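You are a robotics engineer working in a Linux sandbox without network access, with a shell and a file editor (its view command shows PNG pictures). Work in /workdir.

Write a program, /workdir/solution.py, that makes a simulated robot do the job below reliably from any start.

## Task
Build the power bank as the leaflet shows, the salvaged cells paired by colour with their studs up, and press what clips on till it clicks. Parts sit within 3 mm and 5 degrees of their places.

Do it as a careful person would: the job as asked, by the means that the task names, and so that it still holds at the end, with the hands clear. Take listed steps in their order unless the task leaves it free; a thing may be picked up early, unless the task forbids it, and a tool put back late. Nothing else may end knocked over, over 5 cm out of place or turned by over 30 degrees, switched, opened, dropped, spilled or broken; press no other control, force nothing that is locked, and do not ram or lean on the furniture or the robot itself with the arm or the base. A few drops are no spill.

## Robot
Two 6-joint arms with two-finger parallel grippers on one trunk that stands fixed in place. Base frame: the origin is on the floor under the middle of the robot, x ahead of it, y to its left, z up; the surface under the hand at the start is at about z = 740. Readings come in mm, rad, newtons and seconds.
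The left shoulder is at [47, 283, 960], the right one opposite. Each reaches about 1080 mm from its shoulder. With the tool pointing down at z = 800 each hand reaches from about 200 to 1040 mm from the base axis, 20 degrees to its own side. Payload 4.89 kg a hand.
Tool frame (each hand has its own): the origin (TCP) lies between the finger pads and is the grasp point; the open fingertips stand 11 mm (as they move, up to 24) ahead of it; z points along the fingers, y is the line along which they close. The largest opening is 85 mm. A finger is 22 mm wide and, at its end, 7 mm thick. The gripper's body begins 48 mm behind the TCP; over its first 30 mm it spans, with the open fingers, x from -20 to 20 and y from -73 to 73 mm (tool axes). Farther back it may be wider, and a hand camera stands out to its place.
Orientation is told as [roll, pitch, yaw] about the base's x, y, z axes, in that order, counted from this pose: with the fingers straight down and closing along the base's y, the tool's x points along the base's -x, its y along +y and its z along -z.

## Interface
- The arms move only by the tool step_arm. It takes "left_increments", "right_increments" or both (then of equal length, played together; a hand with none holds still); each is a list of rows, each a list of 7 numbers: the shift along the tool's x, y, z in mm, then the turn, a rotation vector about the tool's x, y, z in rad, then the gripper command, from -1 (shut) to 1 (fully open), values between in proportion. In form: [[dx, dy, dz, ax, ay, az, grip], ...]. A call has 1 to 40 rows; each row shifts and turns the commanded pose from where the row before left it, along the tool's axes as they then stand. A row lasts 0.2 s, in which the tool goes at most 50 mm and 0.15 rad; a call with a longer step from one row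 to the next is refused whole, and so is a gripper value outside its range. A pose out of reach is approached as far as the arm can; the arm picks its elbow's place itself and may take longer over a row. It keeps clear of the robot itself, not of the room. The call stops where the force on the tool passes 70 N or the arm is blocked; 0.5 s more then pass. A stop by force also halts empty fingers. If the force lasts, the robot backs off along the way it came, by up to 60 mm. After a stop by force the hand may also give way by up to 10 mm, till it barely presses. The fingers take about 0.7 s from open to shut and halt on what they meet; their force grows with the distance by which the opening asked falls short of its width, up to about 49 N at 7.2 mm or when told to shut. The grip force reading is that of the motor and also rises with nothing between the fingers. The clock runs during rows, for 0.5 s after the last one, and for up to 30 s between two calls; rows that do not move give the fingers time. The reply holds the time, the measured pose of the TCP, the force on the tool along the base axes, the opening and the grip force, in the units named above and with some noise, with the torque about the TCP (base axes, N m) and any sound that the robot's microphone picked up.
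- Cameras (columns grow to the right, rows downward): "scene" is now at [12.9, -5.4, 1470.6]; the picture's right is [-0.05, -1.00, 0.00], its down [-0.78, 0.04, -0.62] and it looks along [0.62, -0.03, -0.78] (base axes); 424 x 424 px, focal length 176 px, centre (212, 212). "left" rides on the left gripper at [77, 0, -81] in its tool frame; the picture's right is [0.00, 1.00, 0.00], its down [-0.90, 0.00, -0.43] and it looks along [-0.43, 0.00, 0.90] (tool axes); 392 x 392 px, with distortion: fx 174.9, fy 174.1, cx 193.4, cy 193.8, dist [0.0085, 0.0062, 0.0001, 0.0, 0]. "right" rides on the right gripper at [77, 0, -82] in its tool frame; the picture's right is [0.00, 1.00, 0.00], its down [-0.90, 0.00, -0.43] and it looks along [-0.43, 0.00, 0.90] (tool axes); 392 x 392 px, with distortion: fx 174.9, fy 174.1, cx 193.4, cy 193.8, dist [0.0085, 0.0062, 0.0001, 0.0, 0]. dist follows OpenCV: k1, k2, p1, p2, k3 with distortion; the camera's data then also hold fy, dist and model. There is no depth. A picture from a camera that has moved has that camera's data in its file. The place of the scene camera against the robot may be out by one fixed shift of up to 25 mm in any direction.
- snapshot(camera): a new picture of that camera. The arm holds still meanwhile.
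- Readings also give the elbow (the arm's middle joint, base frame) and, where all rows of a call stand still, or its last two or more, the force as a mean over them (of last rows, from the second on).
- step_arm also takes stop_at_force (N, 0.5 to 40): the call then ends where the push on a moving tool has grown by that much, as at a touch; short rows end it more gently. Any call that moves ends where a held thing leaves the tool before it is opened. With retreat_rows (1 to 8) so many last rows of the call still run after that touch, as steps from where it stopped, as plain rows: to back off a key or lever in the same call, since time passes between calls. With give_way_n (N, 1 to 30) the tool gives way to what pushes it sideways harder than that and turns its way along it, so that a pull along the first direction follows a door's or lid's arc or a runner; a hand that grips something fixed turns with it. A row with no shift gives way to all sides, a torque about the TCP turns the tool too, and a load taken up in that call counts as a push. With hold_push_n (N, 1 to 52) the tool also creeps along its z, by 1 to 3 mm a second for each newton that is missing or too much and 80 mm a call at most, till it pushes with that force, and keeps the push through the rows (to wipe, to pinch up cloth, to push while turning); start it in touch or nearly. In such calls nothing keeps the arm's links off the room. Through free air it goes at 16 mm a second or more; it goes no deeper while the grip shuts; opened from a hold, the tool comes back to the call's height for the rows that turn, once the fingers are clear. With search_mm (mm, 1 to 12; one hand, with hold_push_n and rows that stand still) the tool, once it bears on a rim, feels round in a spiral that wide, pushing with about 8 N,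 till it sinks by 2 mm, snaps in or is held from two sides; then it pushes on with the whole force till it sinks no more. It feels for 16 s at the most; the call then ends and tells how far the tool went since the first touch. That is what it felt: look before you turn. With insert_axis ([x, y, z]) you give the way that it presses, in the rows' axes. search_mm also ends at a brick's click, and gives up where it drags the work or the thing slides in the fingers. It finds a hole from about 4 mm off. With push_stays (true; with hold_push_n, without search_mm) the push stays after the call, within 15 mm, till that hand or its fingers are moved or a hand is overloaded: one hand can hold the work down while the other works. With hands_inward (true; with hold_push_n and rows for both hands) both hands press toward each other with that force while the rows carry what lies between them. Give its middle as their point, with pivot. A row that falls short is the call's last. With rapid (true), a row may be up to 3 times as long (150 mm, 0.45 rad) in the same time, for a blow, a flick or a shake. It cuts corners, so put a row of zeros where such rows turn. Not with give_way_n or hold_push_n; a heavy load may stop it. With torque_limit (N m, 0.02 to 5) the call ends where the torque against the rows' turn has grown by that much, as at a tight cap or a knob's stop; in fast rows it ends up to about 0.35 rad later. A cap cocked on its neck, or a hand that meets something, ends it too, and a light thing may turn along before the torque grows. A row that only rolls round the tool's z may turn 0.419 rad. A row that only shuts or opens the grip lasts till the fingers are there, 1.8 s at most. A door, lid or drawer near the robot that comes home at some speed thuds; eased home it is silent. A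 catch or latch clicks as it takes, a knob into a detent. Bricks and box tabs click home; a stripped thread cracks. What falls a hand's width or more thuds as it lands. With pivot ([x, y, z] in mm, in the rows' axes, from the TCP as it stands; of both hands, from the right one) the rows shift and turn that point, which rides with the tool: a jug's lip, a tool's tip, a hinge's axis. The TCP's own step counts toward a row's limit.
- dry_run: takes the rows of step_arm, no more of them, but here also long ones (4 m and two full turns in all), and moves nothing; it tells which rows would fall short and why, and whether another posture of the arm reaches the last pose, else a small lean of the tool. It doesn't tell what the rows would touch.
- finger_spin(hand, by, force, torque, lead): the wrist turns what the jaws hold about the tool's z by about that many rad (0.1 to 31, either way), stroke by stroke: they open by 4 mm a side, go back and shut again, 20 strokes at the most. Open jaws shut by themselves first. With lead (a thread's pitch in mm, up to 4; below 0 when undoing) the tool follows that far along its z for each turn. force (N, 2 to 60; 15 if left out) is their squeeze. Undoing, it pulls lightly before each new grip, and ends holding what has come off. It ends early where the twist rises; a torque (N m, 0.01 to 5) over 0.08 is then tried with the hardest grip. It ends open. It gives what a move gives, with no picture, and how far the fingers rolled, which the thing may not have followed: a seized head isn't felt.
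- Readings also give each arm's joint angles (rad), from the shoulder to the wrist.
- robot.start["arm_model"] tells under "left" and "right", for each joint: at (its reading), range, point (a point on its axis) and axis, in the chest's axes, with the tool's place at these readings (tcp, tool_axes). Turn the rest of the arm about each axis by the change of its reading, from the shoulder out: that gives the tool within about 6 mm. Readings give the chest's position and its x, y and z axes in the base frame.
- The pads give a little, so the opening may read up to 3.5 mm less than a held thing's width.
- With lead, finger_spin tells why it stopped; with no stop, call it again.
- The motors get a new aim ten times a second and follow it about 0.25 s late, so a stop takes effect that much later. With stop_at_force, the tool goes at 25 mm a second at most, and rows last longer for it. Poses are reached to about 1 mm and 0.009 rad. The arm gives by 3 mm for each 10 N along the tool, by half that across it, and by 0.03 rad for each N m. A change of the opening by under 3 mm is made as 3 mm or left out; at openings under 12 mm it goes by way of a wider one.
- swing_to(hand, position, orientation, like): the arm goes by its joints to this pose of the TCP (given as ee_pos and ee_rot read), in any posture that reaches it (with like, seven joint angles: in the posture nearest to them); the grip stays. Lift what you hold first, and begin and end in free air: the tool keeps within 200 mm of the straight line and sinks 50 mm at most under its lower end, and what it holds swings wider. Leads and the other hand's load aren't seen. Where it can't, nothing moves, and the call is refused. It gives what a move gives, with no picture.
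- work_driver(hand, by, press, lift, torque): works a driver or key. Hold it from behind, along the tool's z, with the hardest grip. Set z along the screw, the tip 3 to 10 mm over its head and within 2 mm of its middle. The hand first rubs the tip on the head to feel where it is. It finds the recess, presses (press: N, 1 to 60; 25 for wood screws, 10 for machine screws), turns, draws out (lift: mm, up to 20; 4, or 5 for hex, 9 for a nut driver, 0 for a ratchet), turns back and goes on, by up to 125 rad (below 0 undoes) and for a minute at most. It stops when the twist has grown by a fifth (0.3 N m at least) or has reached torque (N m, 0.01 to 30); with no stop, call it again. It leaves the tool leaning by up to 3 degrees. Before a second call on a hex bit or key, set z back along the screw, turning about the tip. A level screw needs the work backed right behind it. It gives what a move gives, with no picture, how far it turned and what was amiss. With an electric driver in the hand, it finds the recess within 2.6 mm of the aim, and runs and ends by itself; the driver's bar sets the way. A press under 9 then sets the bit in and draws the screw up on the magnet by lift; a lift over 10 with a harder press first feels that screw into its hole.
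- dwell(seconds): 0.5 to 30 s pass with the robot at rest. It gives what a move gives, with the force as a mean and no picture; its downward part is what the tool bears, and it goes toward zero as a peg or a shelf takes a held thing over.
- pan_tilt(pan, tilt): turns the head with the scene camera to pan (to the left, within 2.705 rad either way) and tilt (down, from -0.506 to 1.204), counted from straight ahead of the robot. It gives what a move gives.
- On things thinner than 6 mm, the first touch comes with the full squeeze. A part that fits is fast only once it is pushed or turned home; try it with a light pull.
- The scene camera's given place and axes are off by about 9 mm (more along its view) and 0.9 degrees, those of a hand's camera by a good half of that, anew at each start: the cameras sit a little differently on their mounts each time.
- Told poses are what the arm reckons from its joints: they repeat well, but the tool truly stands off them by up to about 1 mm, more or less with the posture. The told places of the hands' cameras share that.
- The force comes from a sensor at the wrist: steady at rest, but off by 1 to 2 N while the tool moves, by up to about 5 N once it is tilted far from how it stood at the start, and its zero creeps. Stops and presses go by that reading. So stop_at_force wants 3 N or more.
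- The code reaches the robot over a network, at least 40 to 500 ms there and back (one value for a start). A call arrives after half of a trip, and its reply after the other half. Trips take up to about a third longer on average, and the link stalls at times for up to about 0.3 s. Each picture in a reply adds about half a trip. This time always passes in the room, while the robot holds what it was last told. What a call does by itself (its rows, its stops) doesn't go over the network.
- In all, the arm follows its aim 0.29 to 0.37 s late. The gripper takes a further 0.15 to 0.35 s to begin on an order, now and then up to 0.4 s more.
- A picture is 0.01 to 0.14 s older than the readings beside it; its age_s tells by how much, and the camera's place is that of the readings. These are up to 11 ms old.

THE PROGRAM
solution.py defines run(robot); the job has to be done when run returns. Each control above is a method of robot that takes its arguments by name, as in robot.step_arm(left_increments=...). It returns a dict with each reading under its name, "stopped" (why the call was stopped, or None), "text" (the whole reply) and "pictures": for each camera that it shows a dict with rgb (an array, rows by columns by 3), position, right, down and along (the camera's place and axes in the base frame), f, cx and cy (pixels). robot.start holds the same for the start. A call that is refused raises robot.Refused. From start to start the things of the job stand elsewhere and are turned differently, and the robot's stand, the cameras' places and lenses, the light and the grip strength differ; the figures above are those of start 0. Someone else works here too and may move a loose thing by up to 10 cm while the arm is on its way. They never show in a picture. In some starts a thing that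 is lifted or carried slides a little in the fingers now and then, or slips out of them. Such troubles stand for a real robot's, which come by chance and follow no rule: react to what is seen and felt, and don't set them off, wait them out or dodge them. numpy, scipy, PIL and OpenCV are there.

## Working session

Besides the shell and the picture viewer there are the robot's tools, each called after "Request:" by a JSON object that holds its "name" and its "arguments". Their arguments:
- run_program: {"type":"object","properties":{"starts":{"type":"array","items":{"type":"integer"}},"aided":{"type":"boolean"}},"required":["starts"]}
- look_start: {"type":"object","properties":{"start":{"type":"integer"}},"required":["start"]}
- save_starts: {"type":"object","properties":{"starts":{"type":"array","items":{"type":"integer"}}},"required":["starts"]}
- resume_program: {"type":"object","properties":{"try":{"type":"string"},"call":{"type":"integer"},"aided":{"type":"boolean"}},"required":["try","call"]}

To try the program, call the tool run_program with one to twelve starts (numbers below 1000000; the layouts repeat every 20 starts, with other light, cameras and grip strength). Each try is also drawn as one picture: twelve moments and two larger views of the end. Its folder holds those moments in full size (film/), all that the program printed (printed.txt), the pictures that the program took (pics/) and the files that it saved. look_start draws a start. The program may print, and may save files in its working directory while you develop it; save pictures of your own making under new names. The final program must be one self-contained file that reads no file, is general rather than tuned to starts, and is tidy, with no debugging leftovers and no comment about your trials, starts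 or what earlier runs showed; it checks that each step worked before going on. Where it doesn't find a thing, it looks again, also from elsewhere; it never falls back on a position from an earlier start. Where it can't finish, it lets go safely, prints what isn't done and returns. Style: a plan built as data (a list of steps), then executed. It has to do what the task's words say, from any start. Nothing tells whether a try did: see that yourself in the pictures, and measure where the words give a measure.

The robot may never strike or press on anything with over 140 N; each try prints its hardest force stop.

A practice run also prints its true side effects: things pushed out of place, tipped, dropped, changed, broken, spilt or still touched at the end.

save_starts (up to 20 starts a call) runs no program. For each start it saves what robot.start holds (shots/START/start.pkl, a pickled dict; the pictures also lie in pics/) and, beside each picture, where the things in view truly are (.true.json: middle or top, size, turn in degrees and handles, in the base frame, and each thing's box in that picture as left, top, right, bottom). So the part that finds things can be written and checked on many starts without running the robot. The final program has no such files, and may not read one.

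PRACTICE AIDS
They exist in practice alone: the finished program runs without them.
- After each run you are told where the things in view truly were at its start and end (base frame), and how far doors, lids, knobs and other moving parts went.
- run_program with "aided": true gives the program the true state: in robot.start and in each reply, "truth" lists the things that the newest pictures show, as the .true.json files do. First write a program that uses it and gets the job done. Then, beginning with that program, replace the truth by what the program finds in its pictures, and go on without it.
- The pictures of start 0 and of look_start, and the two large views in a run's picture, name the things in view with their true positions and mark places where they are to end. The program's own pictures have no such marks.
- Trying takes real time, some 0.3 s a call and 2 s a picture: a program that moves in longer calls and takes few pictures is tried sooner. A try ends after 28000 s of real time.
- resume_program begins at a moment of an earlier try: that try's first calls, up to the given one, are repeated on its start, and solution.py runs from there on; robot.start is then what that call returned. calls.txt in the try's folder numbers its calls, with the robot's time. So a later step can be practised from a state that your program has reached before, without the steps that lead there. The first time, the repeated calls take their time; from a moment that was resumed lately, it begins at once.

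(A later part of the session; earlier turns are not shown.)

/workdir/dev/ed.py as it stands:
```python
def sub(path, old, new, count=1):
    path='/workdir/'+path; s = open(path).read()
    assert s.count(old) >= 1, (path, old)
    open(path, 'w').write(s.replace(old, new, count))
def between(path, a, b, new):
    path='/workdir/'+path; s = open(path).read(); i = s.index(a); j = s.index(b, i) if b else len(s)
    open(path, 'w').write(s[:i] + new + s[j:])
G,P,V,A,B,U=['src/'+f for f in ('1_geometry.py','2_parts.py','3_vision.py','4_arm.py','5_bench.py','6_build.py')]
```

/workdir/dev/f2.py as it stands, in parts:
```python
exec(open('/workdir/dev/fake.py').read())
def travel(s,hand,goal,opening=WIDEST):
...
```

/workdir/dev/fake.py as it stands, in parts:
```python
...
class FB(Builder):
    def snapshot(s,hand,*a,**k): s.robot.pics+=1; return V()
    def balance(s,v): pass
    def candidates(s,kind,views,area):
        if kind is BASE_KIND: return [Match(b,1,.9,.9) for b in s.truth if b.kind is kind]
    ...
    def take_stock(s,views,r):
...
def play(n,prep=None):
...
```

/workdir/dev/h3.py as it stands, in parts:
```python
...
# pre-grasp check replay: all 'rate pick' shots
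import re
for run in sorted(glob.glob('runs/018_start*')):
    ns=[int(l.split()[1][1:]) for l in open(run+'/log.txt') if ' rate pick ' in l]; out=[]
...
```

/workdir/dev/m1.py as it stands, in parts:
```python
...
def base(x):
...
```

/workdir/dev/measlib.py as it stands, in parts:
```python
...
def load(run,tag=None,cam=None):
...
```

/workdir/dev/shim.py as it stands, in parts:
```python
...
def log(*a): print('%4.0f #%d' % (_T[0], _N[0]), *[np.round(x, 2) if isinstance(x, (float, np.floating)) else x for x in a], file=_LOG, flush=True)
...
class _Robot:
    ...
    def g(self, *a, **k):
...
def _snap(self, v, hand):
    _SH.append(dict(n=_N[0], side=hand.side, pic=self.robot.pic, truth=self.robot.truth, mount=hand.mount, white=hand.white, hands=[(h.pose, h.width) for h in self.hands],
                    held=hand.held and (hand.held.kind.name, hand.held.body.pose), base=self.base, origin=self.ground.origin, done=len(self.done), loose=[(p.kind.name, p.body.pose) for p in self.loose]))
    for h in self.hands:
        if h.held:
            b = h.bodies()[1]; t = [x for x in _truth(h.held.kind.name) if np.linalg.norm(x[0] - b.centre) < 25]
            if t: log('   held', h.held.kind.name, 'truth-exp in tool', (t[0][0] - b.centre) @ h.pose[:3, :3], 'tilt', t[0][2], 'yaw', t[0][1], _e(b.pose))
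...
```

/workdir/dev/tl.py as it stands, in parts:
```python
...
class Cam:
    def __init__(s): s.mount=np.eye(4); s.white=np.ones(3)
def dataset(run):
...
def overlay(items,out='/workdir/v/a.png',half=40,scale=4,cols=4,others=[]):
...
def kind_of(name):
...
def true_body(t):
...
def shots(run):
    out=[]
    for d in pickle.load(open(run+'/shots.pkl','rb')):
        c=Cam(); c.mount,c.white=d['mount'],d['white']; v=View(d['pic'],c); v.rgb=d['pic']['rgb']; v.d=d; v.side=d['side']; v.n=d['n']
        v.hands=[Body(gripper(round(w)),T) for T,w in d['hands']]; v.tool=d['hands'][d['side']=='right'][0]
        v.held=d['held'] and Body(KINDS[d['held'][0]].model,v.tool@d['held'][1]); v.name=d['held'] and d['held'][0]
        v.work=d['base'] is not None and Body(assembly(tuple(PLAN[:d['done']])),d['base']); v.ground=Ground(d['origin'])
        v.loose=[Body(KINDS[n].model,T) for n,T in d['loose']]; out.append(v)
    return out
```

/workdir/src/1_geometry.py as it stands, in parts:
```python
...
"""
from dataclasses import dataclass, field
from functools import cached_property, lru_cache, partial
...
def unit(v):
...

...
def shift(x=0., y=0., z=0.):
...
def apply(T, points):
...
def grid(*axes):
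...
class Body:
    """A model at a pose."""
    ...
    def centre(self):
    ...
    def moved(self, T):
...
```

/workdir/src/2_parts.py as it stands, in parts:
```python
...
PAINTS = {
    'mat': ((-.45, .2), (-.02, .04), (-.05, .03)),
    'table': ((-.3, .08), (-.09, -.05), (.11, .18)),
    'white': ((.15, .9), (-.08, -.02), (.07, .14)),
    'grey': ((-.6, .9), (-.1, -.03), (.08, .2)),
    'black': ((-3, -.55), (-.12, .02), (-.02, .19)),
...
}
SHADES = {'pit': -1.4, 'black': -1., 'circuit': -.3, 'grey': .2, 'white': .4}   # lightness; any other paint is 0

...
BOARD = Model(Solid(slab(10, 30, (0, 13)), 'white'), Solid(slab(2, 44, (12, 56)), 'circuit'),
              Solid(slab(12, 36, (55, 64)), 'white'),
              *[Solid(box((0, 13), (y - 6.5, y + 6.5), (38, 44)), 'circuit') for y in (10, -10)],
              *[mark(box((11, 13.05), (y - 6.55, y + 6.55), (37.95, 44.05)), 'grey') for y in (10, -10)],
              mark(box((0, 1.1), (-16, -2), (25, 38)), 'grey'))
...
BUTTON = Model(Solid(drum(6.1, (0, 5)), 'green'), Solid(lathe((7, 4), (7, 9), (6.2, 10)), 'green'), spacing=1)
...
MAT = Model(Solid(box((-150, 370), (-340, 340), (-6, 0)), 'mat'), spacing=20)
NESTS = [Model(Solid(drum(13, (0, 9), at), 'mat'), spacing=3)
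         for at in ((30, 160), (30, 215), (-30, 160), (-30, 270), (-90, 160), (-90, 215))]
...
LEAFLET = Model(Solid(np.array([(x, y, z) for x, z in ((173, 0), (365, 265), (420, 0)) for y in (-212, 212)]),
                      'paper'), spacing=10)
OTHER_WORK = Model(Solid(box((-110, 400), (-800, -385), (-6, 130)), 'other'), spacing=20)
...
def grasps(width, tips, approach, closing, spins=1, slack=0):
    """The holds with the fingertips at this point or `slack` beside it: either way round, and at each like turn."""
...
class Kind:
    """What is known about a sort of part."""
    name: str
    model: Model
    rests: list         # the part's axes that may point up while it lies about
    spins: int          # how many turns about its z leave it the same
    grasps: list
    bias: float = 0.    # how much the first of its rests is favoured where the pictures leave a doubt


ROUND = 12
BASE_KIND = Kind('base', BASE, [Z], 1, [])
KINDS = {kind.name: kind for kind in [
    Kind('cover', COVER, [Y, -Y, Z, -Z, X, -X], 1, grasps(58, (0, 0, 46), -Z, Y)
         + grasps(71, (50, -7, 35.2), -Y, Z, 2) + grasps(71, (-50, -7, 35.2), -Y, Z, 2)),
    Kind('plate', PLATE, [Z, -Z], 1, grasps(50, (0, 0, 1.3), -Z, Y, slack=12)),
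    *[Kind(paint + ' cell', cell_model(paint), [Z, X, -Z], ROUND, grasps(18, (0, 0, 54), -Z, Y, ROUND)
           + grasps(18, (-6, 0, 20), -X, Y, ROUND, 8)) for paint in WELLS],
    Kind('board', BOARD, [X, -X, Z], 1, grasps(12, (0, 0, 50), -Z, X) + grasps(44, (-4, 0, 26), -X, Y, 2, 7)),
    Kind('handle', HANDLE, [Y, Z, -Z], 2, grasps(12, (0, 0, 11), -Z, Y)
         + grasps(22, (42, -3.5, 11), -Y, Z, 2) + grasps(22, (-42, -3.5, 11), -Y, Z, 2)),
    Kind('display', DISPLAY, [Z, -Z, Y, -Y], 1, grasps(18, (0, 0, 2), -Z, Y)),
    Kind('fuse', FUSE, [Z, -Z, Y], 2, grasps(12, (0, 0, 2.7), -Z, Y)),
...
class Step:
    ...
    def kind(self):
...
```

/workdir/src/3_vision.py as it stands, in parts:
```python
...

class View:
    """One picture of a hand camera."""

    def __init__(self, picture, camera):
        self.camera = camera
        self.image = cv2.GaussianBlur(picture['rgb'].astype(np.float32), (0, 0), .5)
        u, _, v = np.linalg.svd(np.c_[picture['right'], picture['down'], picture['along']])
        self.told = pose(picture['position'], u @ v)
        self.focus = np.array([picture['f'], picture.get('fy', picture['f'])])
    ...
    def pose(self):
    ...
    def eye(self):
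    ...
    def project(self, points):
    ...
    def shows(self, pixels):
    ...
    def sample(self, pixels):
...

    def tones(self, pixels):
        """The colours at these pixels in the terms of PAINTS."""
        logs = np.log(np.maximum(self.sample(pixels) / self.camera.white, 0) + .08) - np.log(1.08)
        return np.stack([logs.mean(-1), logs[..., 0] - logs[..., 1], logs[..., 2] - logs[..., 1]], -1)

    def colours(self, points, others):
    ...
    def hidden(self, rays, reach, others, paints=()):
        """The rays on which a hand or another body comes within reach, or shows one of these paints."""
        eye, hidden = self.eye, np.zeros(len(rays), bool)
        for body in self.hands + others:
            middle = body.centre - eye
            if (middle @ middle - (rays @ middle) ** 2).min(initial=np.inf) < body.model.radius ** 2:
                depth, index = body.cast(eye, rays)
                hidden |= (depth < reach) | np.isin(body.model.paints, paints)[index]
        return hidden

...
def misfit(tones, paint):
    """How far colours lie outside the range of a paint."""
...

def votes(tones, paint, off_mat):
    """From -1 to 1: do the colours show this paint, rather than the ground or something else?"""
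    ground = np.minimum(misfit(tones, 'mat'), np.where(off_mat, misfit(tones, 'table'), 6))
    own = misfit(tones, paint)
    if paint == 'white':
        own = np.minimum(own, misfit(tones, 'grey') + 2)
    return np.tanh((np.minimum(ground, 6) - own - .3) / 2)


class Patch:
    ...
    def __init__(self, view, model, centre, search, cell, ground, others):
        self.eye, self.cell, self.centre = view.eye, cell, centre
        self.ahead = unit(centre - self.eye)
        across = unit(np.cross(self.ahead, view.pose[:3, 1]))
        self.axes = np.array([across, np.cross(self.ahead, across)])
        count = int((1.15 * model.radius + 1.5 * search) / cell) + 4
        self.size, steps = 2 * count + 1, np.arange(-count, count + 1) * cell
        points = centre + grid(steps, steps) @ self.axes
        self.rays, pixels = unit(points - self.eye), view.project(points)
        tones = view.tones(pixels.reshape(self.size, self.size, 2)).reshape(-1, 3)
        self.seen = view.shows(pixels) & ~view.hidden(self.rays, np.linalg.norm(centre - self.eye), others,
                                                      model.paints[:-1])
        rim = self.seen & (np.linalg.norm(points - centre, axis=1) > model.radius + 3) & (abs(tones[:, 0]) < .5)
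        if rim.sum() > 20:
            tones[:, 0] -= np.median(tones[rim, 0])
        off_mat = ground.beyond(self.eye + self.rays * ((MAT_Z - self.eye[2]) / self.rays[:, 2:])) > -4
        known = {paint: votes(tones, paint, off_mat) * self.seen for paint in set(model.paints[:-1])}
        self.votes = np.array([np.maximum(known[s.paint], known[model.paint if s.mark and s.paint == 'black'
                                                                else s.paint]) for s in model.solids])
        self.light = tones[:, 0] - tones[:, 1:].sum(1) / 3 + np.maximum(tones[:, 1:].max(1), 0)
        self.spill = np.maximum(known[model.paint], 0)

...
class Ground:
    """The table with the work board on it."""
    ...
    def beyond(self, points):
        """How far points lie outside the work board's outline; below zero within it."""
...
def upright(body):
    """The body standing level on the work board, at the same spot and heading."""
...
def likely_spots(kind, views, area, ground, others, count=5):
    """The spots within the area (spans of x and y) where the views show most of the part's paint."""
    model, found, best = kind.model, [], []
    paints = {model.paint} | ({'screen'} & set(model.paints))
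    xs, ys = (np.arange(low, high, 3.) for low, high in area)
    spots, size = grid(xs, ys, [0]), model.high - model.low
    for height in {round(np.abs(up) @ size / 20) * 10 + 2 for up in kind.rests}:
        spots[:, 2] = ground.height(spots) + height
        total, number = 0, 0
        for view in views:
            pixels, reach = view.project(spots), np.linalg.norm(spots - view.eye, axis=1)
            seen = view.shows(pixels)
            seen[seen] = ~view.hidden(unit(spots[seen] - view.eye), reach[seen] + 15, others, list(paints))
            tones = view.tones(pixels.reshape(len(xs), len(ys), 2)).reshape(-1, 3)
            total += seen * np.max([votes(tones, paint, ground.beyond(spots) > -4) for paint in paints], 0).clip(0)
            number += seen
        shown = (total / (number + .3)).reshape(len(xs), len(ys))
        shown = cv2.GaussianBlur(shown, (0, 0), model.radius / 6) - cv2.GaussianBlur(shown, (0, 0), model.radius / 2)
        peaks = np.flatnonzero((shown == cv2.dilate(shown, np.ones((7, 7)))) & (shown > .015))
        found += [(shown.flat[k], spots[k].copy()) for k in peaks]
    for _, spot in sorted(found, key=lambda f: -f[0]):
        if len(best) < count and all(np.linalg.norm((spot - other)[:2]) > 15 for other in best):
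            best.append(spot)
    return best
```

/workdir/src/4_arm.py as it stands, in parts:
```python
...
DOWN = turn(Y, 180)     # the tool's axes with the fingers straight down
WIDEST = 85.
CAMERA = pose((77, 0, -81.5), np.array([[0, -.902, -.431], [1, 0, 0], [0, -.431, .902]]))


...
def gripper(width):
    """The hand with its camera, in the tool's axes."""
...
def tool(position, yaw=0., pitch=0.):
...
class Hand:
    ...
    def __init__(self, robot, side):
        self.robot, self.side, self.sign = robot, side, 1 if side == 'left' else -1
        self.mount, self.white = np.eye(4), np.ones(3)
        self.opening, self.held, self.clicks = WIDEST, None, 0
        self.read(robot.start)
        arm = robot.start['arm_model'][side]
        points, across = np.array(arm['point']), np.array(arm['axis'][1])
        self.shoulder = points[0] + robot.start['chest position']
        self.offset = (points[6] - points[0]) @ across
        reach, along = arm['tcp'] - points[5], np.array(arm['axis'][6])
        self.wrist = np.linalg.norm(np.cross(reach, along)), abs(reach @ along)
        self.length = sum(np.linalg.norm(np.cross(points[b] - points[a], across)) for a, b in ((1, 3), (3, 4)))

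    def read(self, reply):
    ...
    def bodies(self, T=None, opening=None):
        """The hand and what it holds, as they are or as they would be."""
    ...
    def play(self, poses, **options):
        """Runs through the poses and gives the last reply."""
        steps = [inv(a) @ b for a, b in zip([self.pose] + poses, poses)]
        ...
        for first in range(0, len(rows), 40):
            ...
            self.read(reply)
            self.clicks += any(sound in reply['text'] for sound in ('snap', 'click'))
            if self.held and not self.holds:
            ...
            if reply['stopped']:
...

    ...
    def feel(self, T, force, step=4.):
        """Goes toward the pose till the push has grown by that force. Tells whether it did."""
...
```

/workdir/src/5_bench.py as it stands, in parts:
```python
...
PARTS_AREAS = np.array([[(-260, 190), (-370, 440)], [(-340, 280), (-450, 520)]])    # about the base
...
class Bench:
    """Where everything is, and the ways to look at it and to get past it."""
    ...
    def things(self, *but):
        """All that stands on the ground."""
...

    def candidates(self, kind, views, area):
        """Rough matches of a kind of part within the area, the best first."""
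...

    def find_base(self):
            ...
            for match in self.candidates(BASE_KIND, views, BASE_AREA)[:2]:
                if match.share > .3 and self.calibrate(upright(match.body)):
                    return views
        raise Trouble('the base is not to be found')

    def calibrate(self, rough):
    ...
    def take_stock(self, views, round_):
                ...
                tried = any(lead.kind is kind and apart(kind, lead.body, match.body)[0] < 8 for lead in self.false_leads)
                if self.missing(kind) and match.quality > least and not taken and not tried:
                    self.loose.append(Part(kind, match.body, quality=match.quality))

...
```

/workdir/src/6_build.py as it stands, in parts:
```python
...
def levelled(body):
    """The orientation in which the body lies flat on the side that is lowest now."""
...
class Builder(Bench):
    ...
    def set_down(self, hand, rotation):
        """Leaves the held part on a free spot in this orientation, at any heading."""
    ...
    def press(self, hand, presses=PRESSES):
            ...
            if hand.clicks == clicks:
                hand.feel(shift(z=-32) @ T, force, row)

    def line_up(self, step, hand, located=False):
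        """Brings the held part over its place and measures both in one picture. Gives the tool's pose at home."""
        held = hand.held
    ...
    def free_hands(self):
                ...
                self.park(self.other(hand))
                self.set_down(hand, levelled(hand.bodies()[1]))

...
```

```bash
cd /workdir && cat > dev/t11.py <<'E'
exec(open('/workdir/dev/tl.py').read())
S=shots('runs/021_start13'); cams={}
for v in S: cams[v.side]=v.camera
for v in S: v.camera=cams[v.side]
print([(v.n,v.side[0],v.tool[:3,3].round().astype(int).tolist()) for v in S if 241<v.n<=270])
V=[v for v in S if 241<v.n<=268]; g=S[-1].ground; k=KINDS['board']
fixed=[Body(m,pose(g.origin)) for m in (*NESTS,LEAFLET,OTHER_WORK)]
others=fixed+[V[-1].work]+V[-1].loose
for r in (0,1):
    sp=likely_spots(k,V,PARTS_AREAS[r]+g.origin[:2,None],g,others,12); print(np.array(sp).round())
t=[t for v in V for t in v.d['truth'] if 'power board' in t['name']][0]; b=true_body(t)
for v in V: print(v.n,v.project(b.centre),v.tones(v.project(apply(b.pose,[(1,-15,20),(1,10,25),(5,0,6),(6,0,60),(-6,40,10)]))[None])[0].round(2).tolist())
overlay([(v,b,v.n) for v in V],half=40,scale=3,cols=4)
E
python3 dev/t11.py
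```

```text
[(243, 'l', [700, 380, 991]), (245, 'l', [499, 379, 990]), (247, 'l', [680, 60, 990]), (249, 'l', [480, 60, 990]), (252, 'r', [700, -379, 990]), (254, 'r', [500, -380, 989]), (256, 'r', [680, -60, 990]), (258, 'r', [480, -60, 989]), (261, 'l', [762, 232, 999]), (263, 'l', [530, 229, 1000]), (266, 'r', [762, -232, 999]), (268, 'r', [530, -230, 999]), (270, 'r', [878, -332, 890])]
[[ 627.  309.  778.]
 [ 582. -369.  752.]
 [ 678. -369.  752.]
 [ 786.   15.  778.]
 [ 786. -369.  752.]
 [ 546. -369.  772.]
 [ 786.  171.  778.]
 [ 417. -189.  752.]
 [ 417.   81.  772.]
 [ 417.  102.  752.]
 [ 465. -369.  772.]
 [ 432.  -87.  752.]]
[[ 628.  310.  778.]
 [ 592. -359.  752.]
 [ 670. -356.  752.]
 [ 850. -359.  752.]
 [ 877. -353.  772.]
 [ 559. -356.  772.]
 [ 469. -365.  752.]
 [ 415. -191.  752.]
 [ 766.  166.  778.]
 [ 415.  103.  752.]
 [ 415.   82.  772.]
 [ 769.   19.  778.]]
243 [-250.28 -732.13] [[0.19, -0.04, 0.07], [0.19, -0.04, 0.07], [0.19, -0.04, 0.07], [0.19, -0.04, 0.07], [0.19, -0.04, 0.07]]
245 [-203.48 -201.11] [[0.3, -0.03, 0.07], [0.3, -0.03, 0.07], [0.3, -0.03, 0.07], [0.3, -0.03, 0.07], [0.3, -0.03, 0.07]]
247 [17.62 82.2 ] [[-0.82, -0.32, 0.46], [-0.65, -0.4, 0.5], [0.19, -0.11, 0.21], [-0.05, -0.04, 0.07], [0.47, -0.11, 0.17]]
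249 [116.16 181.15] [[-0.72, -0.26, 0.43], [-0.45, -0.25, 0.4], [0.12, -0.11, 0.22], [0.04, -0.03, 0.05], [0.18, -0.1, 0.21]]
252 [ 311.09 -351.84] [[-1.44, 0.61, -0.85], [-0.29, -0.02, 0.0], [-0.57, 0.44, -0.49], [-1.48, 0.63, -0.82], [0.12, -0.05, 0.03]]
254 [359.43 -29.92] [[0.16, -0.06, 0.02], [-0.53, -0.47, 0.44], [-0.11, -0.06, 0.01], [0.13, -0.06, 0.03], [0.16, -0.13, 0.17]]
256 [287.38 -21.19] [[0.4, -0.11, 0.12], [-0.51, -0.23, 0.34], [0.24, -0.12, 0.14], [-0.26, -0.07, 0.04], [-0.6, -0.34, 0.35]]
258 [195.78 123.26] [[0.26, -0.13, 0.13], [0.02, -0.13, 0.16], [-0.04, -0.11, 0.16], [-0.01, -0.05, 0.01], [0.07, -0.11, 0.16]]
261 [-159.9  -195.97] [[-0.07, 0.03, 0.1], [-0.07, 0.03, 0.1], [-0.07, 0.03, 0.1], [-0.07, 0.03, 0.1], [-0.07, 0.03, 0.1]]
263 [-9.57 96.22] [[-0.62, -0.33, 0.47], [-0.69, -0.35, 0.47], [0.18, -0.1, 0.22], [0.06, -0.04, 0.07], [0.08, -0.1, 0.21]]
266 [ 347.59 -205.14] [[0.02, -0.07, 0.03], [0.04, -0.07, 0.02], [0.02, -0.07, 0.02], [0.04, -0.07, 0.02], [-0.01, 0.35, -0.44]]
268 [280.77  93.65] [[0.1, -0.09, 0.07], [-0.38, -0.38, 0.41], [0.14, -0.13, 0.16], [0.03, -0.05, 0.01], [0.19, -0.13, 0.16]]
```

View /workdir/v/a.png

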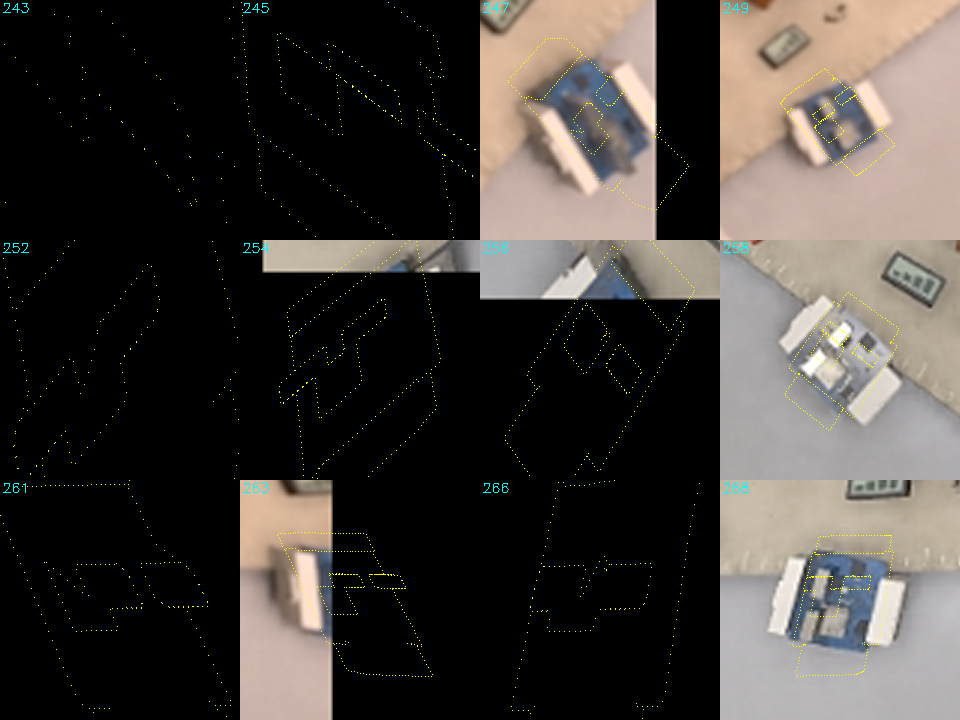

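```bash
cd /workdir && cat > dev/t12.py <<'E'
exec(open('/workdir/dev/tl.py').read())
import pickle
D={}
for run in sorted(glob.glob('runs/018_*')+glob.glob('runs/021_*'),key=lambda r:int(r.split('start')[1])):
    S=shots(run); n0=next(i for i,v in enumerate(S) if v.d['origin'] is not None); cams={}
    for v in S[n0:]: cams.setdefault(v.side,v.camera)
    for v in S: v.camera=cams[v.side]
    g=S[n0].ground; out=[]
    for side in cams:
        row=[]
        for pts in (grid(np.arange(-215,-165,8),np.arange(-340,0,8),[-6]),grid(np.arange(-215,-165,8),np.arange(0,340,8),[-6]),grid(np.arange(-150,200,8),np.arange(355,440,8),[-6])):
            T=[]
            for v in S[:n0]:
                if v.side==side:
                    p=v.project(pts+g.origin); ok=v.shows(p)&~v.hidden(unit(pts+g.origin-v.eye),np.inf,[])
                    if ok.any(): T.append(v.tones(p[None])[0][ok])
            row.append(np.median(np.vstack(T),0).round(2) if T else None)
        out.append(' '.join(str(r) for r in row))
    print(run[-2:],' | '.join(out))
    truth={}
    for v in S[:n0+8]:
        for t in v.d['truth']: truth.setdefault((t['name'],tuple(np.round(np.array(t['centre'])/8))),t)
    D[run]=dict(views=[(v.d['pic'],v.side,v.d['hands'],v.n) for v in S[:n0+10]],n0=n0,cams={k:(c.mount,c.white) for k,c in cams.items()},origin=g.origin,base=S[n0].d['base'],truth=list(truth.values()))
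pickle.dump(D,open('dev/stock.pkl','wb'))
E
python3 dev/t12.py
```

```text
t0 [ 0.15 -0.07  0.17] [ 0.31 -0.05  0.13] [-0.14 -0.06  0.15] | [ 0.12 -0.07  0.17] [ 0.37 -0.06  0.13] [ 0.07 -0.05  0.12]
t1 [ 0.19 -0.08  0.16] [ 0.37 -0.07  0.13] [-0.06 -0.08  0.15] | [ 0.08 -0.08  0.16] [ 0.37 -0.06  0.13] [-1.27 -0.01  0.05]
t2 [ 0.15 -0.07  0.16] [ 0.35 -0.05  0.12] [-0.04 -0.06  0.15] | [ 0.06 -0.07  0.16] [ 0.34 -0.05  0.13] [-0.37 -0.05  0.13]
t3 [ 0.21 -0.07  0.17] [ 0.38 -0.05  0.13] [-0.07 -0.06  0.15] | [ 0.13 -0.07  0.17] [ 0.42 -0.06  0.14] [-0.29 -0.02  0.09]
t4 [ 0.18 -0.08  0.17] [ 0.25 -0.07  0.13] [-0.24 -0.06  0.14] | [ 0.22 -0.08  0.17] [ 0.4  -0.06  0.13] [ 0.   -0.06  0.15]
t5 [ 0.09 -0.09  0.16] [ 0.37 -0.08  0.13] [ 0.01 -0.09  0.16] | [ 0.19 -0.1   0.16] [ 0.38 -0.08  0.13] [-0.01 -0.09  0.15]
t6 [ 0.21 -0.07  0.16] [ 0.25 -0.05  0.12] [-0.05 -0.07  0.15] | [ 0.28 -0.08  0.17] [ 0.4  -0.06  0.13] [ 0.   -0.05  0.14]
t7 [ 0.24 -0.09  0.15] [ 0.27 -0.07  0.11] [-0.06 -0.09  0.14] | [ 0.18 -0.08  0.16] [ 0.42 -0.07  0.13] [-1.25  0.02  0.03]
t8 [ 0.12 -0.06  0.14] [ 0.25 -0.06  0.12] [-0.1  -0.06  0.14] | [ 0.05 -0.06  0.16] [ 0.41 -0.06  0.13] [ 0.03 -0.07  0.16]
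t9 [ 0.14 -0.07  0.16] [ 0.28 -0.05  0.12] [-0.09 -0.06  0.14] | [ 0.09 -0.07  0.16] [ 0.36 -0.05  0.13] [-1.37  0.    0.04]
10 [ 0.12 -0.07  0.17] [ 0.2  -0.05  0.12] [-0.14 -0.05  0.15] | [ 0.2  -0.07  0.17] [ 0.29 -0.05  0.13] [-0.02 -0.07  0.16]
11 [ 0.14 -0.07  0.15] [ 0.31 -0.05  0.12] [-0.1  -0.07  0.14] | [ 0.08 -0.07  0.15] [ 0.38 -0.05  0.13] [-1.26 -0.    0.04]
12 [ 0.09 -0.07  0.16] [ 0.16 -0.05  0.12] [-0.09 -0.07  0.15] | [ 0.1  -0.07  0.17] [ 0.37 -0.05  0.13] [-1.29 -0.01  0.04]
13 [ 0.23 -0.1   0.21] [ 0.39 -0.09  0.17] [-0.08 -0.08  0.18] | [ 0.07 -0.12  0.16] [ 0.38 -0.11  0.13] [-1.44  0.02  0.02]
14 [ 0.25 -0.08  0.17] [ 0.31 -0.07  0.13] [ 0.05 -0.08  0.16] | [ 0.21 -0.08  0.15] [ 0.37 -0.08  0.14] [ 0.01 -0.08  0.14]
15 [ 0.08 -0.07  0.17] [ 0.35 -0.05  0.14] [-0.13 -0.06  0.15] | [ 0.1  -0.07  0.17] [ 0.37 -0.06  0.13] [-1.35 -0.01  0.06]
16 [ 0.15 -0.07  0.16] [ 0.34 -0.05  0.13] [-0.08 -0.07  0.15] | [ 0.09 -0.07  0.16] [ 0.37 -0.05  0.14] [ 0.08 -0.07  0.16]
17 [ 0.22 -0.07  0.16] [ 0.25 -0.05  0.13] [-0.12 -0.06  0.15] | [ 0.11 -0.07  0.17] [ 0.37 -0.06  0.14] [-0.04 -0.06  0.15]
18 [ 0.13 -0.07  0.15] [ 0.27 -0.05  0.12] [-0.15 -0.06  0.13] | [ 0.2  -0.07  0.16] [ 0.4  -0.05  0.13] [-1.34 -0.02  0.05]
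19 [ 0.18 -0.07  0.15] [ 0.33 -0.05  0.12] [-0.12 -0.07  0.14] | [ 0.17 -0.07  0.15] [ 0.42 -0.05  0.12] [-0.01 -0.05  0.11]
```

```bash
cd /workdir && python3 - <<'E'
exec(open('dev/ed.py').read())
sub(V,'''def votes(tones, paint, off_mat):
    """From -1 to 1: do the colours show this paint, rather than the ground or something else?"""
    ground = np.minimum(misfit(tones, 'mat'), np.where(off_mat, misfit(tones, 'table'), 6))
''','''def votes(tones, tint, paint, off_mat):
    """From -1 to 1: do the colours show this paint, rather than the ground or something else?"""
    mat, tones = misfit(tones, 'mat'), tones - tint
    ground = np.minimum(mat, np.where(off_mat, misfit(tones, 'table'), 6))
''')
sub(V,"votes(tones, paint, off_mat) * self.seen","votes(tones, view.camera.tint, paint, off_mat) * self.seen")
sub(V,"""            total += seen * np.max([votes(tones, paint, ground.beyond(spots) > -4) for paint in paints], 0).clip(0)
""","""            total += seen * np.max([votes(tones, view.camera.tint, paint, off_mat) for paint in paints], 0).clip(0)
""")
sub(V,"""    for height in {round(""","""    off_mat = ground.beyond(spots) > -4
    for height in {round(""")
sub(V,'''    def tones(self, pixels):
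        """The colours at these pixels in the terms of PAINTS."""
        logs = np.log(np.maximum(self.sample(pixels) / self.camera.white, 0) + .08) - np.log(1.08)
        return np.stack([logs.mean(-1), logs[..., 0] - logs[..., 1], logs[..., 2] - logs[..., 1]], -1)
''','''    def tones(self, pixels):
        return tones_of(self.sample(pixels), self.camera.white)
''')
sub(V,'''class View:''','''def tones_of(colours, white):
    """Colours in the terms of PAINTS."""
    logs = np.log(np.maximum(colours / white, 0) + .08) - np.log(1.08)
    return np.stack([logs.mean(-1), logs[..., 0] - logs[..., 1], logs[..., 2] - logs[..., 1]], -1)


class View:''')
sub(A,"self.mount, self.white = np.eye(4), np.ones(3)","self.mount, self.white, self.tint = np.eye(4), np.ones(3), np.zeros(3)")
sub(B,"""    def candidates(self, kind""",'''    def measure_tint(self, views):
        """Measures how the table's hue differs from its paint in each camera; that holds for the other paints too."""
        strip = grid(np.arange(-65, -15, 8), np.arange(0, 340, 8), [0]) + MAT.low + self.ground.origin
        for hand in self.hands:
            colours = np.vstack([view.colours(strip, []) for view in views if view.camera is hand])
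            if len(colours):
                hue = np.median(tones_of(colours, hand.white), axis=0) - np.mean(PAINTS['table'], axis=1)
                hand.tint = np.clip(hue, -.08, .08) * (0, 1, 1)

    def candidates(self, kind''')
sub(B,"""self.calibrate(upright(match.body)):
                    return views""","""self.calibrate(upright(match.body)):
                    self.measure_tint(views)
                    return views""")
sub(P,"'table': ((-.3, .08), (-.09, -.05), (.11, .18)),","'table': ((-.3, .08), (-.095, -.05), (.12, .195)),")
sub('dev/tl.py',"s.white=np.ones(3)","s.white=np.ones(3); s.tint=np.zeros(3)")
sub('dev/tl.py',"c.mount,c.white=d['mount'],d['white'];","c.mount,c.white=d['mount'],d['white']; c.tint=d.get('tint',np.zeros(3));")
sub('dev/shim.py',"white=hand.white,","white=hand.white, tint=hand.tint,")
sub('dev/fake.py',"    def balance(s,v): pass","    def balance(s,v): pass\n    def measure_tint(s,v): pass")
E
cat > dev/st.py <<'E'
"""first survey on the recorded runs"""
exec(open('/workdir/dev/tl.py').read())
D=pickle.load(open('/workdir/dev/stock.pkl','rb'))
def setup(d):
    B=Bench.__new__(Bench); cams={}
    for k,(m,w) in d['cams'].items(): c=cams[k]=Cam(); c.mount,c.white=m,w
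    B.hands=[cams['left'],cams['right']]; B.ground=Ground(d['origin']); B.base=d['base']; B.loose,B.done,B.false_leads=[],[],[]
    B.fixed=[Body(m,pose(d['origin'])) for m in (*NESTS,LEAFLET,OTHER_WORK)]; V=[]
    for pic,side,hands,n in d['views'][:4]:
        v=View(pic,cams[side]); v.rgb=pic['rgb']; v.hands=[Body(gripper(round(w)),T) for T,w in hands]; V.append(v)
    B.measure_tint(V); return B,V
def one(run):
    d=D[run]; B,V=setup(d); t0=time.time(); B.take_stock(V,0); T=[(kind_of(t['name']),np.array(t['centre'])) for t in d['truth']]
    good=[p for p in B.loose if any(k is p.kind and np.linalg.norm((c-p.body.centre)[:2])<9 for k,c in T)]
    bad=['%s(%d,%d|%d)'%(p.kind.name[:4],*p.body.centre[:2],100*p.quality) for p in B.loose if p not in good]
    miss=['%s(%d,%d)'%(k.name[:4],*c[:2]) for k,c in T if k and k is not BASE_KIND and not any(k is p.kind and np.linalg.norm((c-p.body.centre)[:2])<9 for p in good)]
    return '%s ok %d low %s FALSE %s MISS %s %.0fs'%(run[-2:],len(good),['%s%d'%(p.kind.name[:4],100*p.quality) for p in good if p.quality<.55],bad,sorted(set(miss)),time.time()-t0)
if sys.argv[0].endswith('st.py'):
    from multiprocessing import Pool
    cv2.setNumThreads(1)
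    with Pool(2) as P: print('\n'.join(P.map(one,[r for r in D if not sys.argv[1:] or r.split('start')[1] in sys.argv[1:]],1)))
E
OMP_NUM_THREADS=1 OPENBLAS_NUM_THREADS=1 python3 dev/st.py
```

```text
t0 ok 14 low ['pink53'] FALSE [] MISS ['gree(662,44)'] 10s
t1 ok 14 low ['pink40'] FALSE [] MISS ['gree(612,44)', 'gree(613,44)'] 10s
t2 ok 14 low [] FALSE [] MISS ['gree(612,-56)'] 10s
t3 ok 14 low ['blue52'] FALSE [] MISS ['gree(662,-6)', 'gree(663,-6)'] 12s
t4 ok 13 low ['cove52', 'gree49', 'gree44', 'fuse54'] FALSE [] MISS ['boar(551,-247)'] 12s
t5 ok 14 low ['fuse41'] FALSE [] MISS ['gree(663,-4)', 'gree(663,-6)'] 13s
t6 ok 14 low ['gree53'] FALSE [] MISS ['gree(663,93)'] 14s
t7 ok 14 low ['gree42', 'fuse54'] FALSE [] MISS [] 12s
t8 ok 14 low ['pink51'] FALSE [] MISS ['gree(612,44)'] 10s
t9 ok 14 low ['gree39', 'pink50'] FALSE [] MISS ['gree(612,44)', 'gree(612,45)'] 11s
10 ok 14 low [] FALSE [] MISS ['gree(713,144)'] 12s
11 ok 11 low [] FALSE ['blue(467,-138|56)'] MISS ['blue(665,221)', 'boar(459,-128)', 'gree(509,215)'] 13s
12 ok 14 low ['gree44', 'fuse52'] FALSE [] MISS ['gree(662,144)', 'gree(663,143)'] 10s
13 ok 13 low ['pink51', 'blue52'] FALSE [] MISS ['gree(509,215)'] 10s
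14 ok 13 low ['gree46', 'fuse50'] FALSE [] MISS ['boar(442,13)'] 10s
15 ok 14 low [] FALSE [] MISS ['gree(612,-6)', 'gree(613,-6)'] 10s
16 ok 14 low ['gree38', 'fuse52'] FALSE [] MISS ['gree(612,-6)', 'gree(613,-5)'] 12s
17 ok 14 low [] FALSE [] MISS ['gree(663,94)'] 13s
18 ok 14 low ['fuse54'] FALSE [] MISS ['gree(662,44)', 'gree(663,44)'] 11s
19 ok 14 low ['gree45', 'pink54'] FALSE [] MISS ['gree(612,43)', 'gree(613,44)'] 11s
```

```bash
cd /workdir; cat > dev/t13.py <<'E'
exec(open('/workdir/dev/st.py').read())
items=[]
for run,d in D.items():
    B,V=setup(d); k=KINDS['board']; c=[np.array(t['centre']) for t in d['truth'] if 'power board' in t['name']][0]
    B.take_stock(V,0); B.loose=[p for p in B.loose if p.kind is not k and np.linalg.norm((p.body.centre-c)[:2])>25]
    area=PARTS_AREAS[0]+B.ground.origin[:2,None]
    sp=likely_spots(k,V,area,B.ground,B.things(),12); ds=[int(np.linalg.norm((s-c)[:2])) for s in sp]
    M=B.candidates(k,V,area)
    print(run[-2:],ds[:7],[('%d'%np.linalg.norm((m.body.centre-c)[:2]),'%.2f/%.2f'%(m.share,m.outline)) for m in M],flush=True)
    if run[-2:] in('t4','11','14'):
        m=min(M,key=lambda m:np.linalg.norm(m.body.centre-c)) if M else None
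        b=m.body if m and np.linalg.norm(m.body.centre-c)<40 else Body(BUTTON,pose(c))
        items+=[(v,b,run[-2:]) for v in V if v.shows(v.project(c))]
overlay(items,half=40,scale=3,cols=4)
E
python3 dev/t13.py
```

```text
t0 [1, 282, 303, 216, 370, 390, 179] [('0', '0.86/0.84'), ('256', '-0.02/0.39'), ('269', '-0.15/0.14'), ('256', '-0.73/0.15')]
t1 [1, 335, 556, 405, 474, 631, 167] [('1', '0.94/0.88'), ('342', '0.51/0.19'), ('550', '-0.17/0.46'), ('394', '-0.74/0.26'), ('445', '-0.72/0.14')]
t2 [1, 119, 219, 386, 324, 347, 219] [('1', '0.94/0.94'), ('97', '0.39/0.30'), ('217', '-0.56/0.21'), ('357', '-0.73/0.08')]
t3 [2, 279, 94, 277, 318, 289, 382] [('1', '0.79/0.76'), ('323', '-0.71/0.34'), ('93', '-0.04/0.00'), ('312', '-0.68/0.17'), ('309', '-0.75/0.18')]
t4 [83, 172, 373, 362, 329, 230, 3] [('355', '0.01/0.65'), ('303', '0.22/0.00'), ('113', '-0.00/0.00'), ('379', '-0.57/0.20')]
t5 [2, 195, 272, 296, 384, 384, 151] [('2', '0.89/0.86'), ('397', '0.00/0.57'), ('222', '-0.03/0.00'), ('300', '-0.70/0.15'), ('283', '-0.68/0.07')]
t6 [2, 287, 211, 295, 306, 200, 272] [('0', '0.81/0.66'), ('305', '-0.02/0.05'), ('319', '-0.01/0.00'), ('311', '-0.01/0.00')]
t7 [236, 188, 2, 139, 232, 482, 517] [('1', '0.70/0.52'), ('181', '-0.16/0.53'), ('260', '-0.00/0.00')]
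t8 [2, 211, 227, 295, 252, 376, 329] [('0', '0.90/0.91'), ('202', '0.21/0.28'), ('216', '0.31/0.20'), ('280', '-0.00/0.00')]
t9 [0, 338, 641, 395, 413, 385, 633] [('1', '0.92/0.89'), ('653', '0.00/0.56'), ('337', '0.45/0.18'), ('395', '0.00/0.00'), ('376', '-0.69/0.03')]
10 [2, 244, 273, 615, 277, 595, 587] [('1', '0.81/0.75'), ('244', '0.21/0.18')]
11 [3, 184, 252, 409, 254, 366, 113] [('1', '0.77/0.84'), ('264', '-0.00/0.62'), ('185', '0.53/0.16'), ('405', '-0.05/0.36'), ('233', '-0.72/0.25')]
12 [0, 279, 624, 460, 626, 667, 536] [('1', '0.94/0.80'), ('472', '-0.03/0.78'), ('260', '-0.11/0.47')]
13 [106, 5, 443, 281, 305, 324, 236] [('3', '0.66/0.83'), ('445', '0.01/0.50'), ('134', '0.41/0.22'), ('255', '-0.73/0.08')]
14 [309, 283, 355, 171, 87, 333, 113] [('168', '-0.06/0.12'), ('325', '-0.00/0.07')]
15 [1, 327, 283, 454, 260, 282, 220] [('0', '0.95/0.88'), ('437', '0.00/0.00'), ('303', '-0.37/0.10'), ('259', '-0.63/0.14'), ('313', '-0.72/0.14')]
16 [2, 393, 351, 361, 489, 580, 497] [('1', '0.94/0.78'), ('399', '-0.63/0.20'), ('381', '-0.66/0.14'), ('468', '-0.72/0.16'), ('364', '-0.68/0.12')]
17 [0, 379, 391, 291, 327, 126, 374] [('1', '0.89/0.80'), ('403', '0.11/0.48'), ('406', '0.04/0.33'), ('297', '-0.08/0.00')]
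18 [0, 325, 346, 319, 384, 284, 392] [('2', '0.71/0.77'), ('363', '-0.03/0.00'), ('336', '-0.72/0.17')]
19 [186, 203, 239, 94, 3, 380, 290] [('1', '0.81/0.87'), ('221', '-0.10/0.08'), ('266', '-0.00/0.00')]
```

View /workdir/v/a.png

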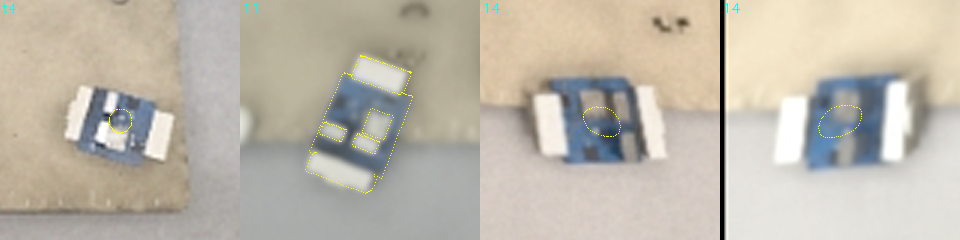

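```bash
cd /workdir && python3 - <<'E'
exec(open('dev/ed.py').read())
sub(V,"""    paints = {model.paint} | ({'screen'} & set(model.paints))
""","""    paints = list(kind.signs or [model.paint])
""")
sub(V,"others, list(paints))","others, paints)")
sub(P,"""    bias: float = 0.    # how much the first of its rests is favoured where the pictures leave a doubt
""","""    bias: float = 0.    # how much the first of its rests is favoured where the pictures leave a doubt
    signs: tuple = ()   # the paints that give it away from afar, if not its main one
""")
sub(P,"""    Kind('board', BOARD, [X, -X, Z], 1, grasps(12, (0, 0, 50), -Z, X) + grasps(44, (-4, 0, 26), -X, Y, 2, 7)),
""","")
sub(P,"""    *[Kind(paint + ' cell'""","""    Kind('board', BOARD, [X, -X, Z], 1, grasps(12, (0, 0, 50), -Z, X) + grasps(44, (-4, 0, 26), -X, Y, 2, 7),
         signs=('blue',)),
    *[Kind(paint + ' cell'""")
sub(P,"grasps(18, (0, 0, 2), -Z, Y)),","grasps(18, (0, 0, 2), -Z, Y), signs=('black', 'screen')),")
sub(B,"match.quality > least and not taken","match.quality > least and match.share > .1 and not taken")
sub('dev/st.py',"for k,c in T if k and k is not BASE_KIND and","for k,c in T if k and k is not BASE_KIND and np.linalg.norm((c-B.base[:3,3])[:2])>52 and")
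E
export OMP_NUM_THREADS=1 OPENBLAS_NUM_THREADS=1; python3 dev/st.py; cat > dev/t13.py <<'E'
exec(open('/workdir/dev/st.py').read())
def f(run):
    d=D[run]; B,V=setup(d); B.take_stock(V,0); L=B.loose; out=[]
    for p in L:
        k=p.kind; B.loose=[q for q in L if list(KINDS.values()).index(q.kind)<list(KINDS.values()).index(k)]
        sp=likely_spots(k,V,PARTS_AREAS[0]+B.ground.origin[:2,None],B.ground,B.things(),12); ds=[np.linalg.norm((s-p.body.centre)[:2]) for s in sp]
        r=next((i for i,x in enumerate(ds) if x<5+.7*k.model.radius),99)
        if r>1: out.append('%s:%d'%(k.name[:4],r))
    return run[-2:]+' '+' '.join(out)
from multiprocessing import Pool
cv2.setNumThreads(1)
with Pool(2) as P: print(' | '.join(P.map(f,list(D),1)))
E
python3 dev/t13.py
```

```text
t0 ok 14 low ['pink53'] FALSE [] MISS [] 11s
t1 ok 14 low ['pink40'] FALSE [] MISS [] 10s
t2 ok 14 low [] FALSE [] MISS [] 9s
t3 ok 14 low ['blue52'] FALSE [] MISS [] 11s
t4 ok 14 low ['cove52', 'gree49', 'gree44', 'fuse54'] FALSE [] MISS [] 9s
t5 ok 14 low ['fuse41'] FALSE [] MISS [] 11s
t6 ok 14 low ['gree53'] FALSE [] MISS [] 11s
t7 ok 14 low ['fuse54', 'gree44'] FALSE [] MISS [] 10s
t8 ok 14 low ['pink51'] FALSE [] MISS [] 8s
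t9 ok 14 low ['gree39', 'pink50'] FALSE [] MISS [] 10s
10 ok 14 low [] FALSE [] MISS [] 11s
11 ok 12 low [] FALSE ['blue(466,-139|62)'] MISS ['blue(665,221)', 'gree(509,215)'] 11s
12 ok 14 low ['gree44', 'fuse52'] FALSE [] MISS [] 10s
13 ok 12 low ['pink51'] FALSE ['blue(445,-99|49)'] MISS ['blue(603,217)', 'gree(509,215)'] 10s
14 ok 14 low ['boar50', 'gree46', 'fuse50'] FALSE [] MISS [] 9s
15 ok 14 low [] FALSE [] MISS [] 10s
16 ok 14 low ['gree38', 'fuse52'] FALSE [] MISS [] 11s
17 ok 14 low [] FALSE [] MISS [] 11s
18 ok 14 low ['fuse54'] FALSE [] MISS [] 11s
19 ok 14 low ['gree45', 'pink54'] FALSE [] MISS [] 10s
t0 blue:2 | t1 boar:2 | t2 blue:2 | t3 blue:2 | t4 gree:2 blue:2 | t5 blue:2 | t6 blue:2 | t7 blue:2 gree:2 | t8 gree:2 | t9 gree:3 blue:2 | 10 blue:3 | 11  | 12 blue:2 | 13  | 14 blue:2 | 15 boar:2 | 16 gree:2 | 17 blue:2 | 18 blue:2 | 19 gree:2 blue:2
```

```bash
cd /workdir && python3 - <<'E'
exec(open('dev/ed.py').read())
sub(V,"""        eye, hidden = self.eye, np.zeros(len(rays), bool)
""","""        eye, hidden = self.eye, np.zeros(len(rays), bool)
        paints = [*paints, *(ALIKE[paint] for paint in paints if paint in ALIKE)]
""")
sub(P,"SHADES = ","ALIKE = {'blue': 'circuit', 'circuit': 'blue', 'red': 'pink', 'pink': 'red'}\nSHADES = ")
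# sounds: a pop takes a click back; a click may come a moment after the press
sub(A,"self.clicks += any(sound in reply['text'] for sound in ('snap', 'click'))","self.clicks += sum(SOUNDS.get(word, 0) for word in re.findall(r'\\w+', reply['text']))")
sub(A,"WIDEST = 85.\n","WIDEST = 85.\nSOUNDS = {'snap': 1, 'click': 1, 'pop': -1}     # a clip that takes, and one that comes off again\n")
sub(G,"from dataclasses import","import re\nfrom dataclasses import")
sub(U,"""                hand.feel(shift(z=-32) @ T, force, row)
""","""                hand.feel(shift(z=-32) @ T, force, row)
        if hand.clicks == clicks:
            hand.play([hand.pose] * 3)
""")
sub(U,"self.set_down(hand, levelled(hand.bodies()[1]))","self.set_down(hand, levelled(hand.held.body.moved(DOWN)))")
E
export OMP_NUM_THREADS=1 OPENBLAS_NUM_THREADS=1; python3 dev/st.py | grep -v "ok 14"; grep -h "heard" runs/021_*/log.txt runs/018_*/log.txt | sed 's/.*heard/heard/; s/|.*//' | sort | uniq -c; grep -h " held .*truth-exp" runs/021_*/log.txt | python3 -c "
import sys,re
for l in sys.stdin:
    n=[float(x) for x in re.findall(r'-?\d+\.?\d*',l[l.index('['):])]
    if max(map(abs,n[:3]))>2.4: print(l.strip()[:130])" | head -40
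```

```text
11 ok 13 low ['blue47'] FALSE [] MISS ['gree(509,215)'] 9s
13 ok 12 low ['pink51'] FALSE [] MISS ['blue(603,217)', 'gree(509,215)'] 10s
      2 heard: pop
      1 heard: snap
    115 heard: snap 
      2 heard: thud 
409 #210    held board truth-exp in tool [-0.8  0.5  6.1] tilt 1 yaw -90.0 [  0.3  -0.3 -90. ]
640 #389    held cover truth-exp in tool [ 1.7 -2.3  5.7] tilt 46 yaw -176.0 [  44.7   -0.4 -179.9]
644 #391    held cover truth-exp in tool [ 1.7 -2.3  5.7] tilt 46 yaw -176.0 [  44.7   -0.4 -179.9]
727 #357    held cover truth-exp in tool [-0.8 -0.8  3. ] tilt 46 yaw 0.0 [45.3 -0.3  0.1]
733 #359    held cover truth-exp in tool [-0.8 -0.8  3. ] tilt 46 yaw 0.0 [45.3 -0.3  0.1]
743 #363    held cover truth-exp in tool [-0.8 -0.8  3. ] tilt 46 yaw 0.0 [45.3 -0.3  0.1]
```

```bash
cd /workdir && awk '/STEP pink cell 2/{c++} /STEP pink cell 3/{c+=10} c>=1&&c<10' runs/021_start18/log.txt | cut -c1-170 | grep -vE "fit (pick|locate)|rate (pick|locate)" | head -70; grep -B8 -A2 "TROUBLE" runs/021_start6/log.txt | cut -c1-170
```

```text
 160 #89 ==== STEP pink cell 2
 167 #93    rec pink cell 0.77/0.78 [(721, 0), (463, 180)]
 167 #93    rec blue cell 0.75/0.79 [(694, 0), (421, 180)]
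 167 #93    rec fuse 0.55/0.90 [(325, 0), (243, 180)]
 167 #93 examine pink cell 2 [580.2 174.4 778. ] [-0.  0. -1.] [([629.0, 331.0, 778.0], -139.0, 0), ([579.0, 175.0, 778.0], 148.0, 0)]
 167 #93 pick l [580.2 174.4 823.8][-0.  0. -1.] 32
 175 #96    arm l [6] [580.3, 173.9, 823.4] F [0.4, 0.2, 0.4] w 31.9 
 177 #98 grip l 18.4 off [ 0.1  0.  -0.5][0. 0. 0.]
 177 #99    held pink cell truth-exp in tool [ 1.3  0.3 -0.9] tilt 1 yaw 148.0 [-0.3 -0.1 -0.9]
 179 #100 insert l
 179 #100 line_up
 182 #102    held pink cell truth-exp in tool [ 1.3  0.6 -0.5] tilt 2 yaw 89.0 [  0.4   0.1 -60.1]
 182 #102    fit line_up 1 moved [1.2 0.8 0.1] [ 0.8 -1.4  0. ]
 182 #102    fit line_up 1 moved [1.2 0.9 0.6] [ 0.6 -1.2  0.1]
 182 #102    fit line_up 1 moved [-0.3  0.1 -0. ] [-0. -0.  0.]
 182 #102    rate line_up merit 5200 share 0.79 outline 0.88 view 0.84
 186 #104    arm l [5] [663.4, 16.4, 838.1] F [-0.3, 0.4, -0.4] w 18.4 
 186 #104 lower True [-0.2  0.  11.6]
 189 #106 clicks 0
 189 #106 push_home
 193 #108    arm l [8] [663.8, 16.0, 838.1] F [0.5, 0.1, 1.4] w 0.0 stopped in row 9 (left hand): force
 194 #109 sits
 201 #113 work l [650.2  -0.3 746. ][  0.    0.  -89.9] [([649.0, 0.0, 757.0], -90.0, 0)]
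 201 #113    fit sits 2 moved [-0.4 -0.2 -0.5] [-0.7 -0.4 -2.1]
 201 #113    rate sits merit 504 share 0.57 outline 0.78 view 0.89
 806 #427 pick r [756.5 -75.7 772.2][ -0.   0. -50.] 36
 818 #431    arm r [6] [756.4, -76.1, 772.1] F [0.1, 1.2, 0.5] w 35.5 
 818 #432    fit pick 1 moved [-0.   0.   0.2] [ 0.  -0.   0.1]
 818 #432    rate pick merit 1212 share 0.87 outline 0.90 view 1.00
 818 #432    fit pick 3 moved [-0.   0.   0.1] [ 0. -0.  0.]
 820 #433 grip r 22.1 off [ 0.2  0.  -0.2][0. 0. 0.]
 820 #434    held handle truth-exp in tool [ 0.  -0.4  0.2] tilt 90 yaw 130.0 [ 89.4  -0.  130.1]
 822 #435 pass_on
 822 #435 !! TROUBLE in travel the right hand finds no clear way
 822 #435 free_hands
 824 #436 set_down
```

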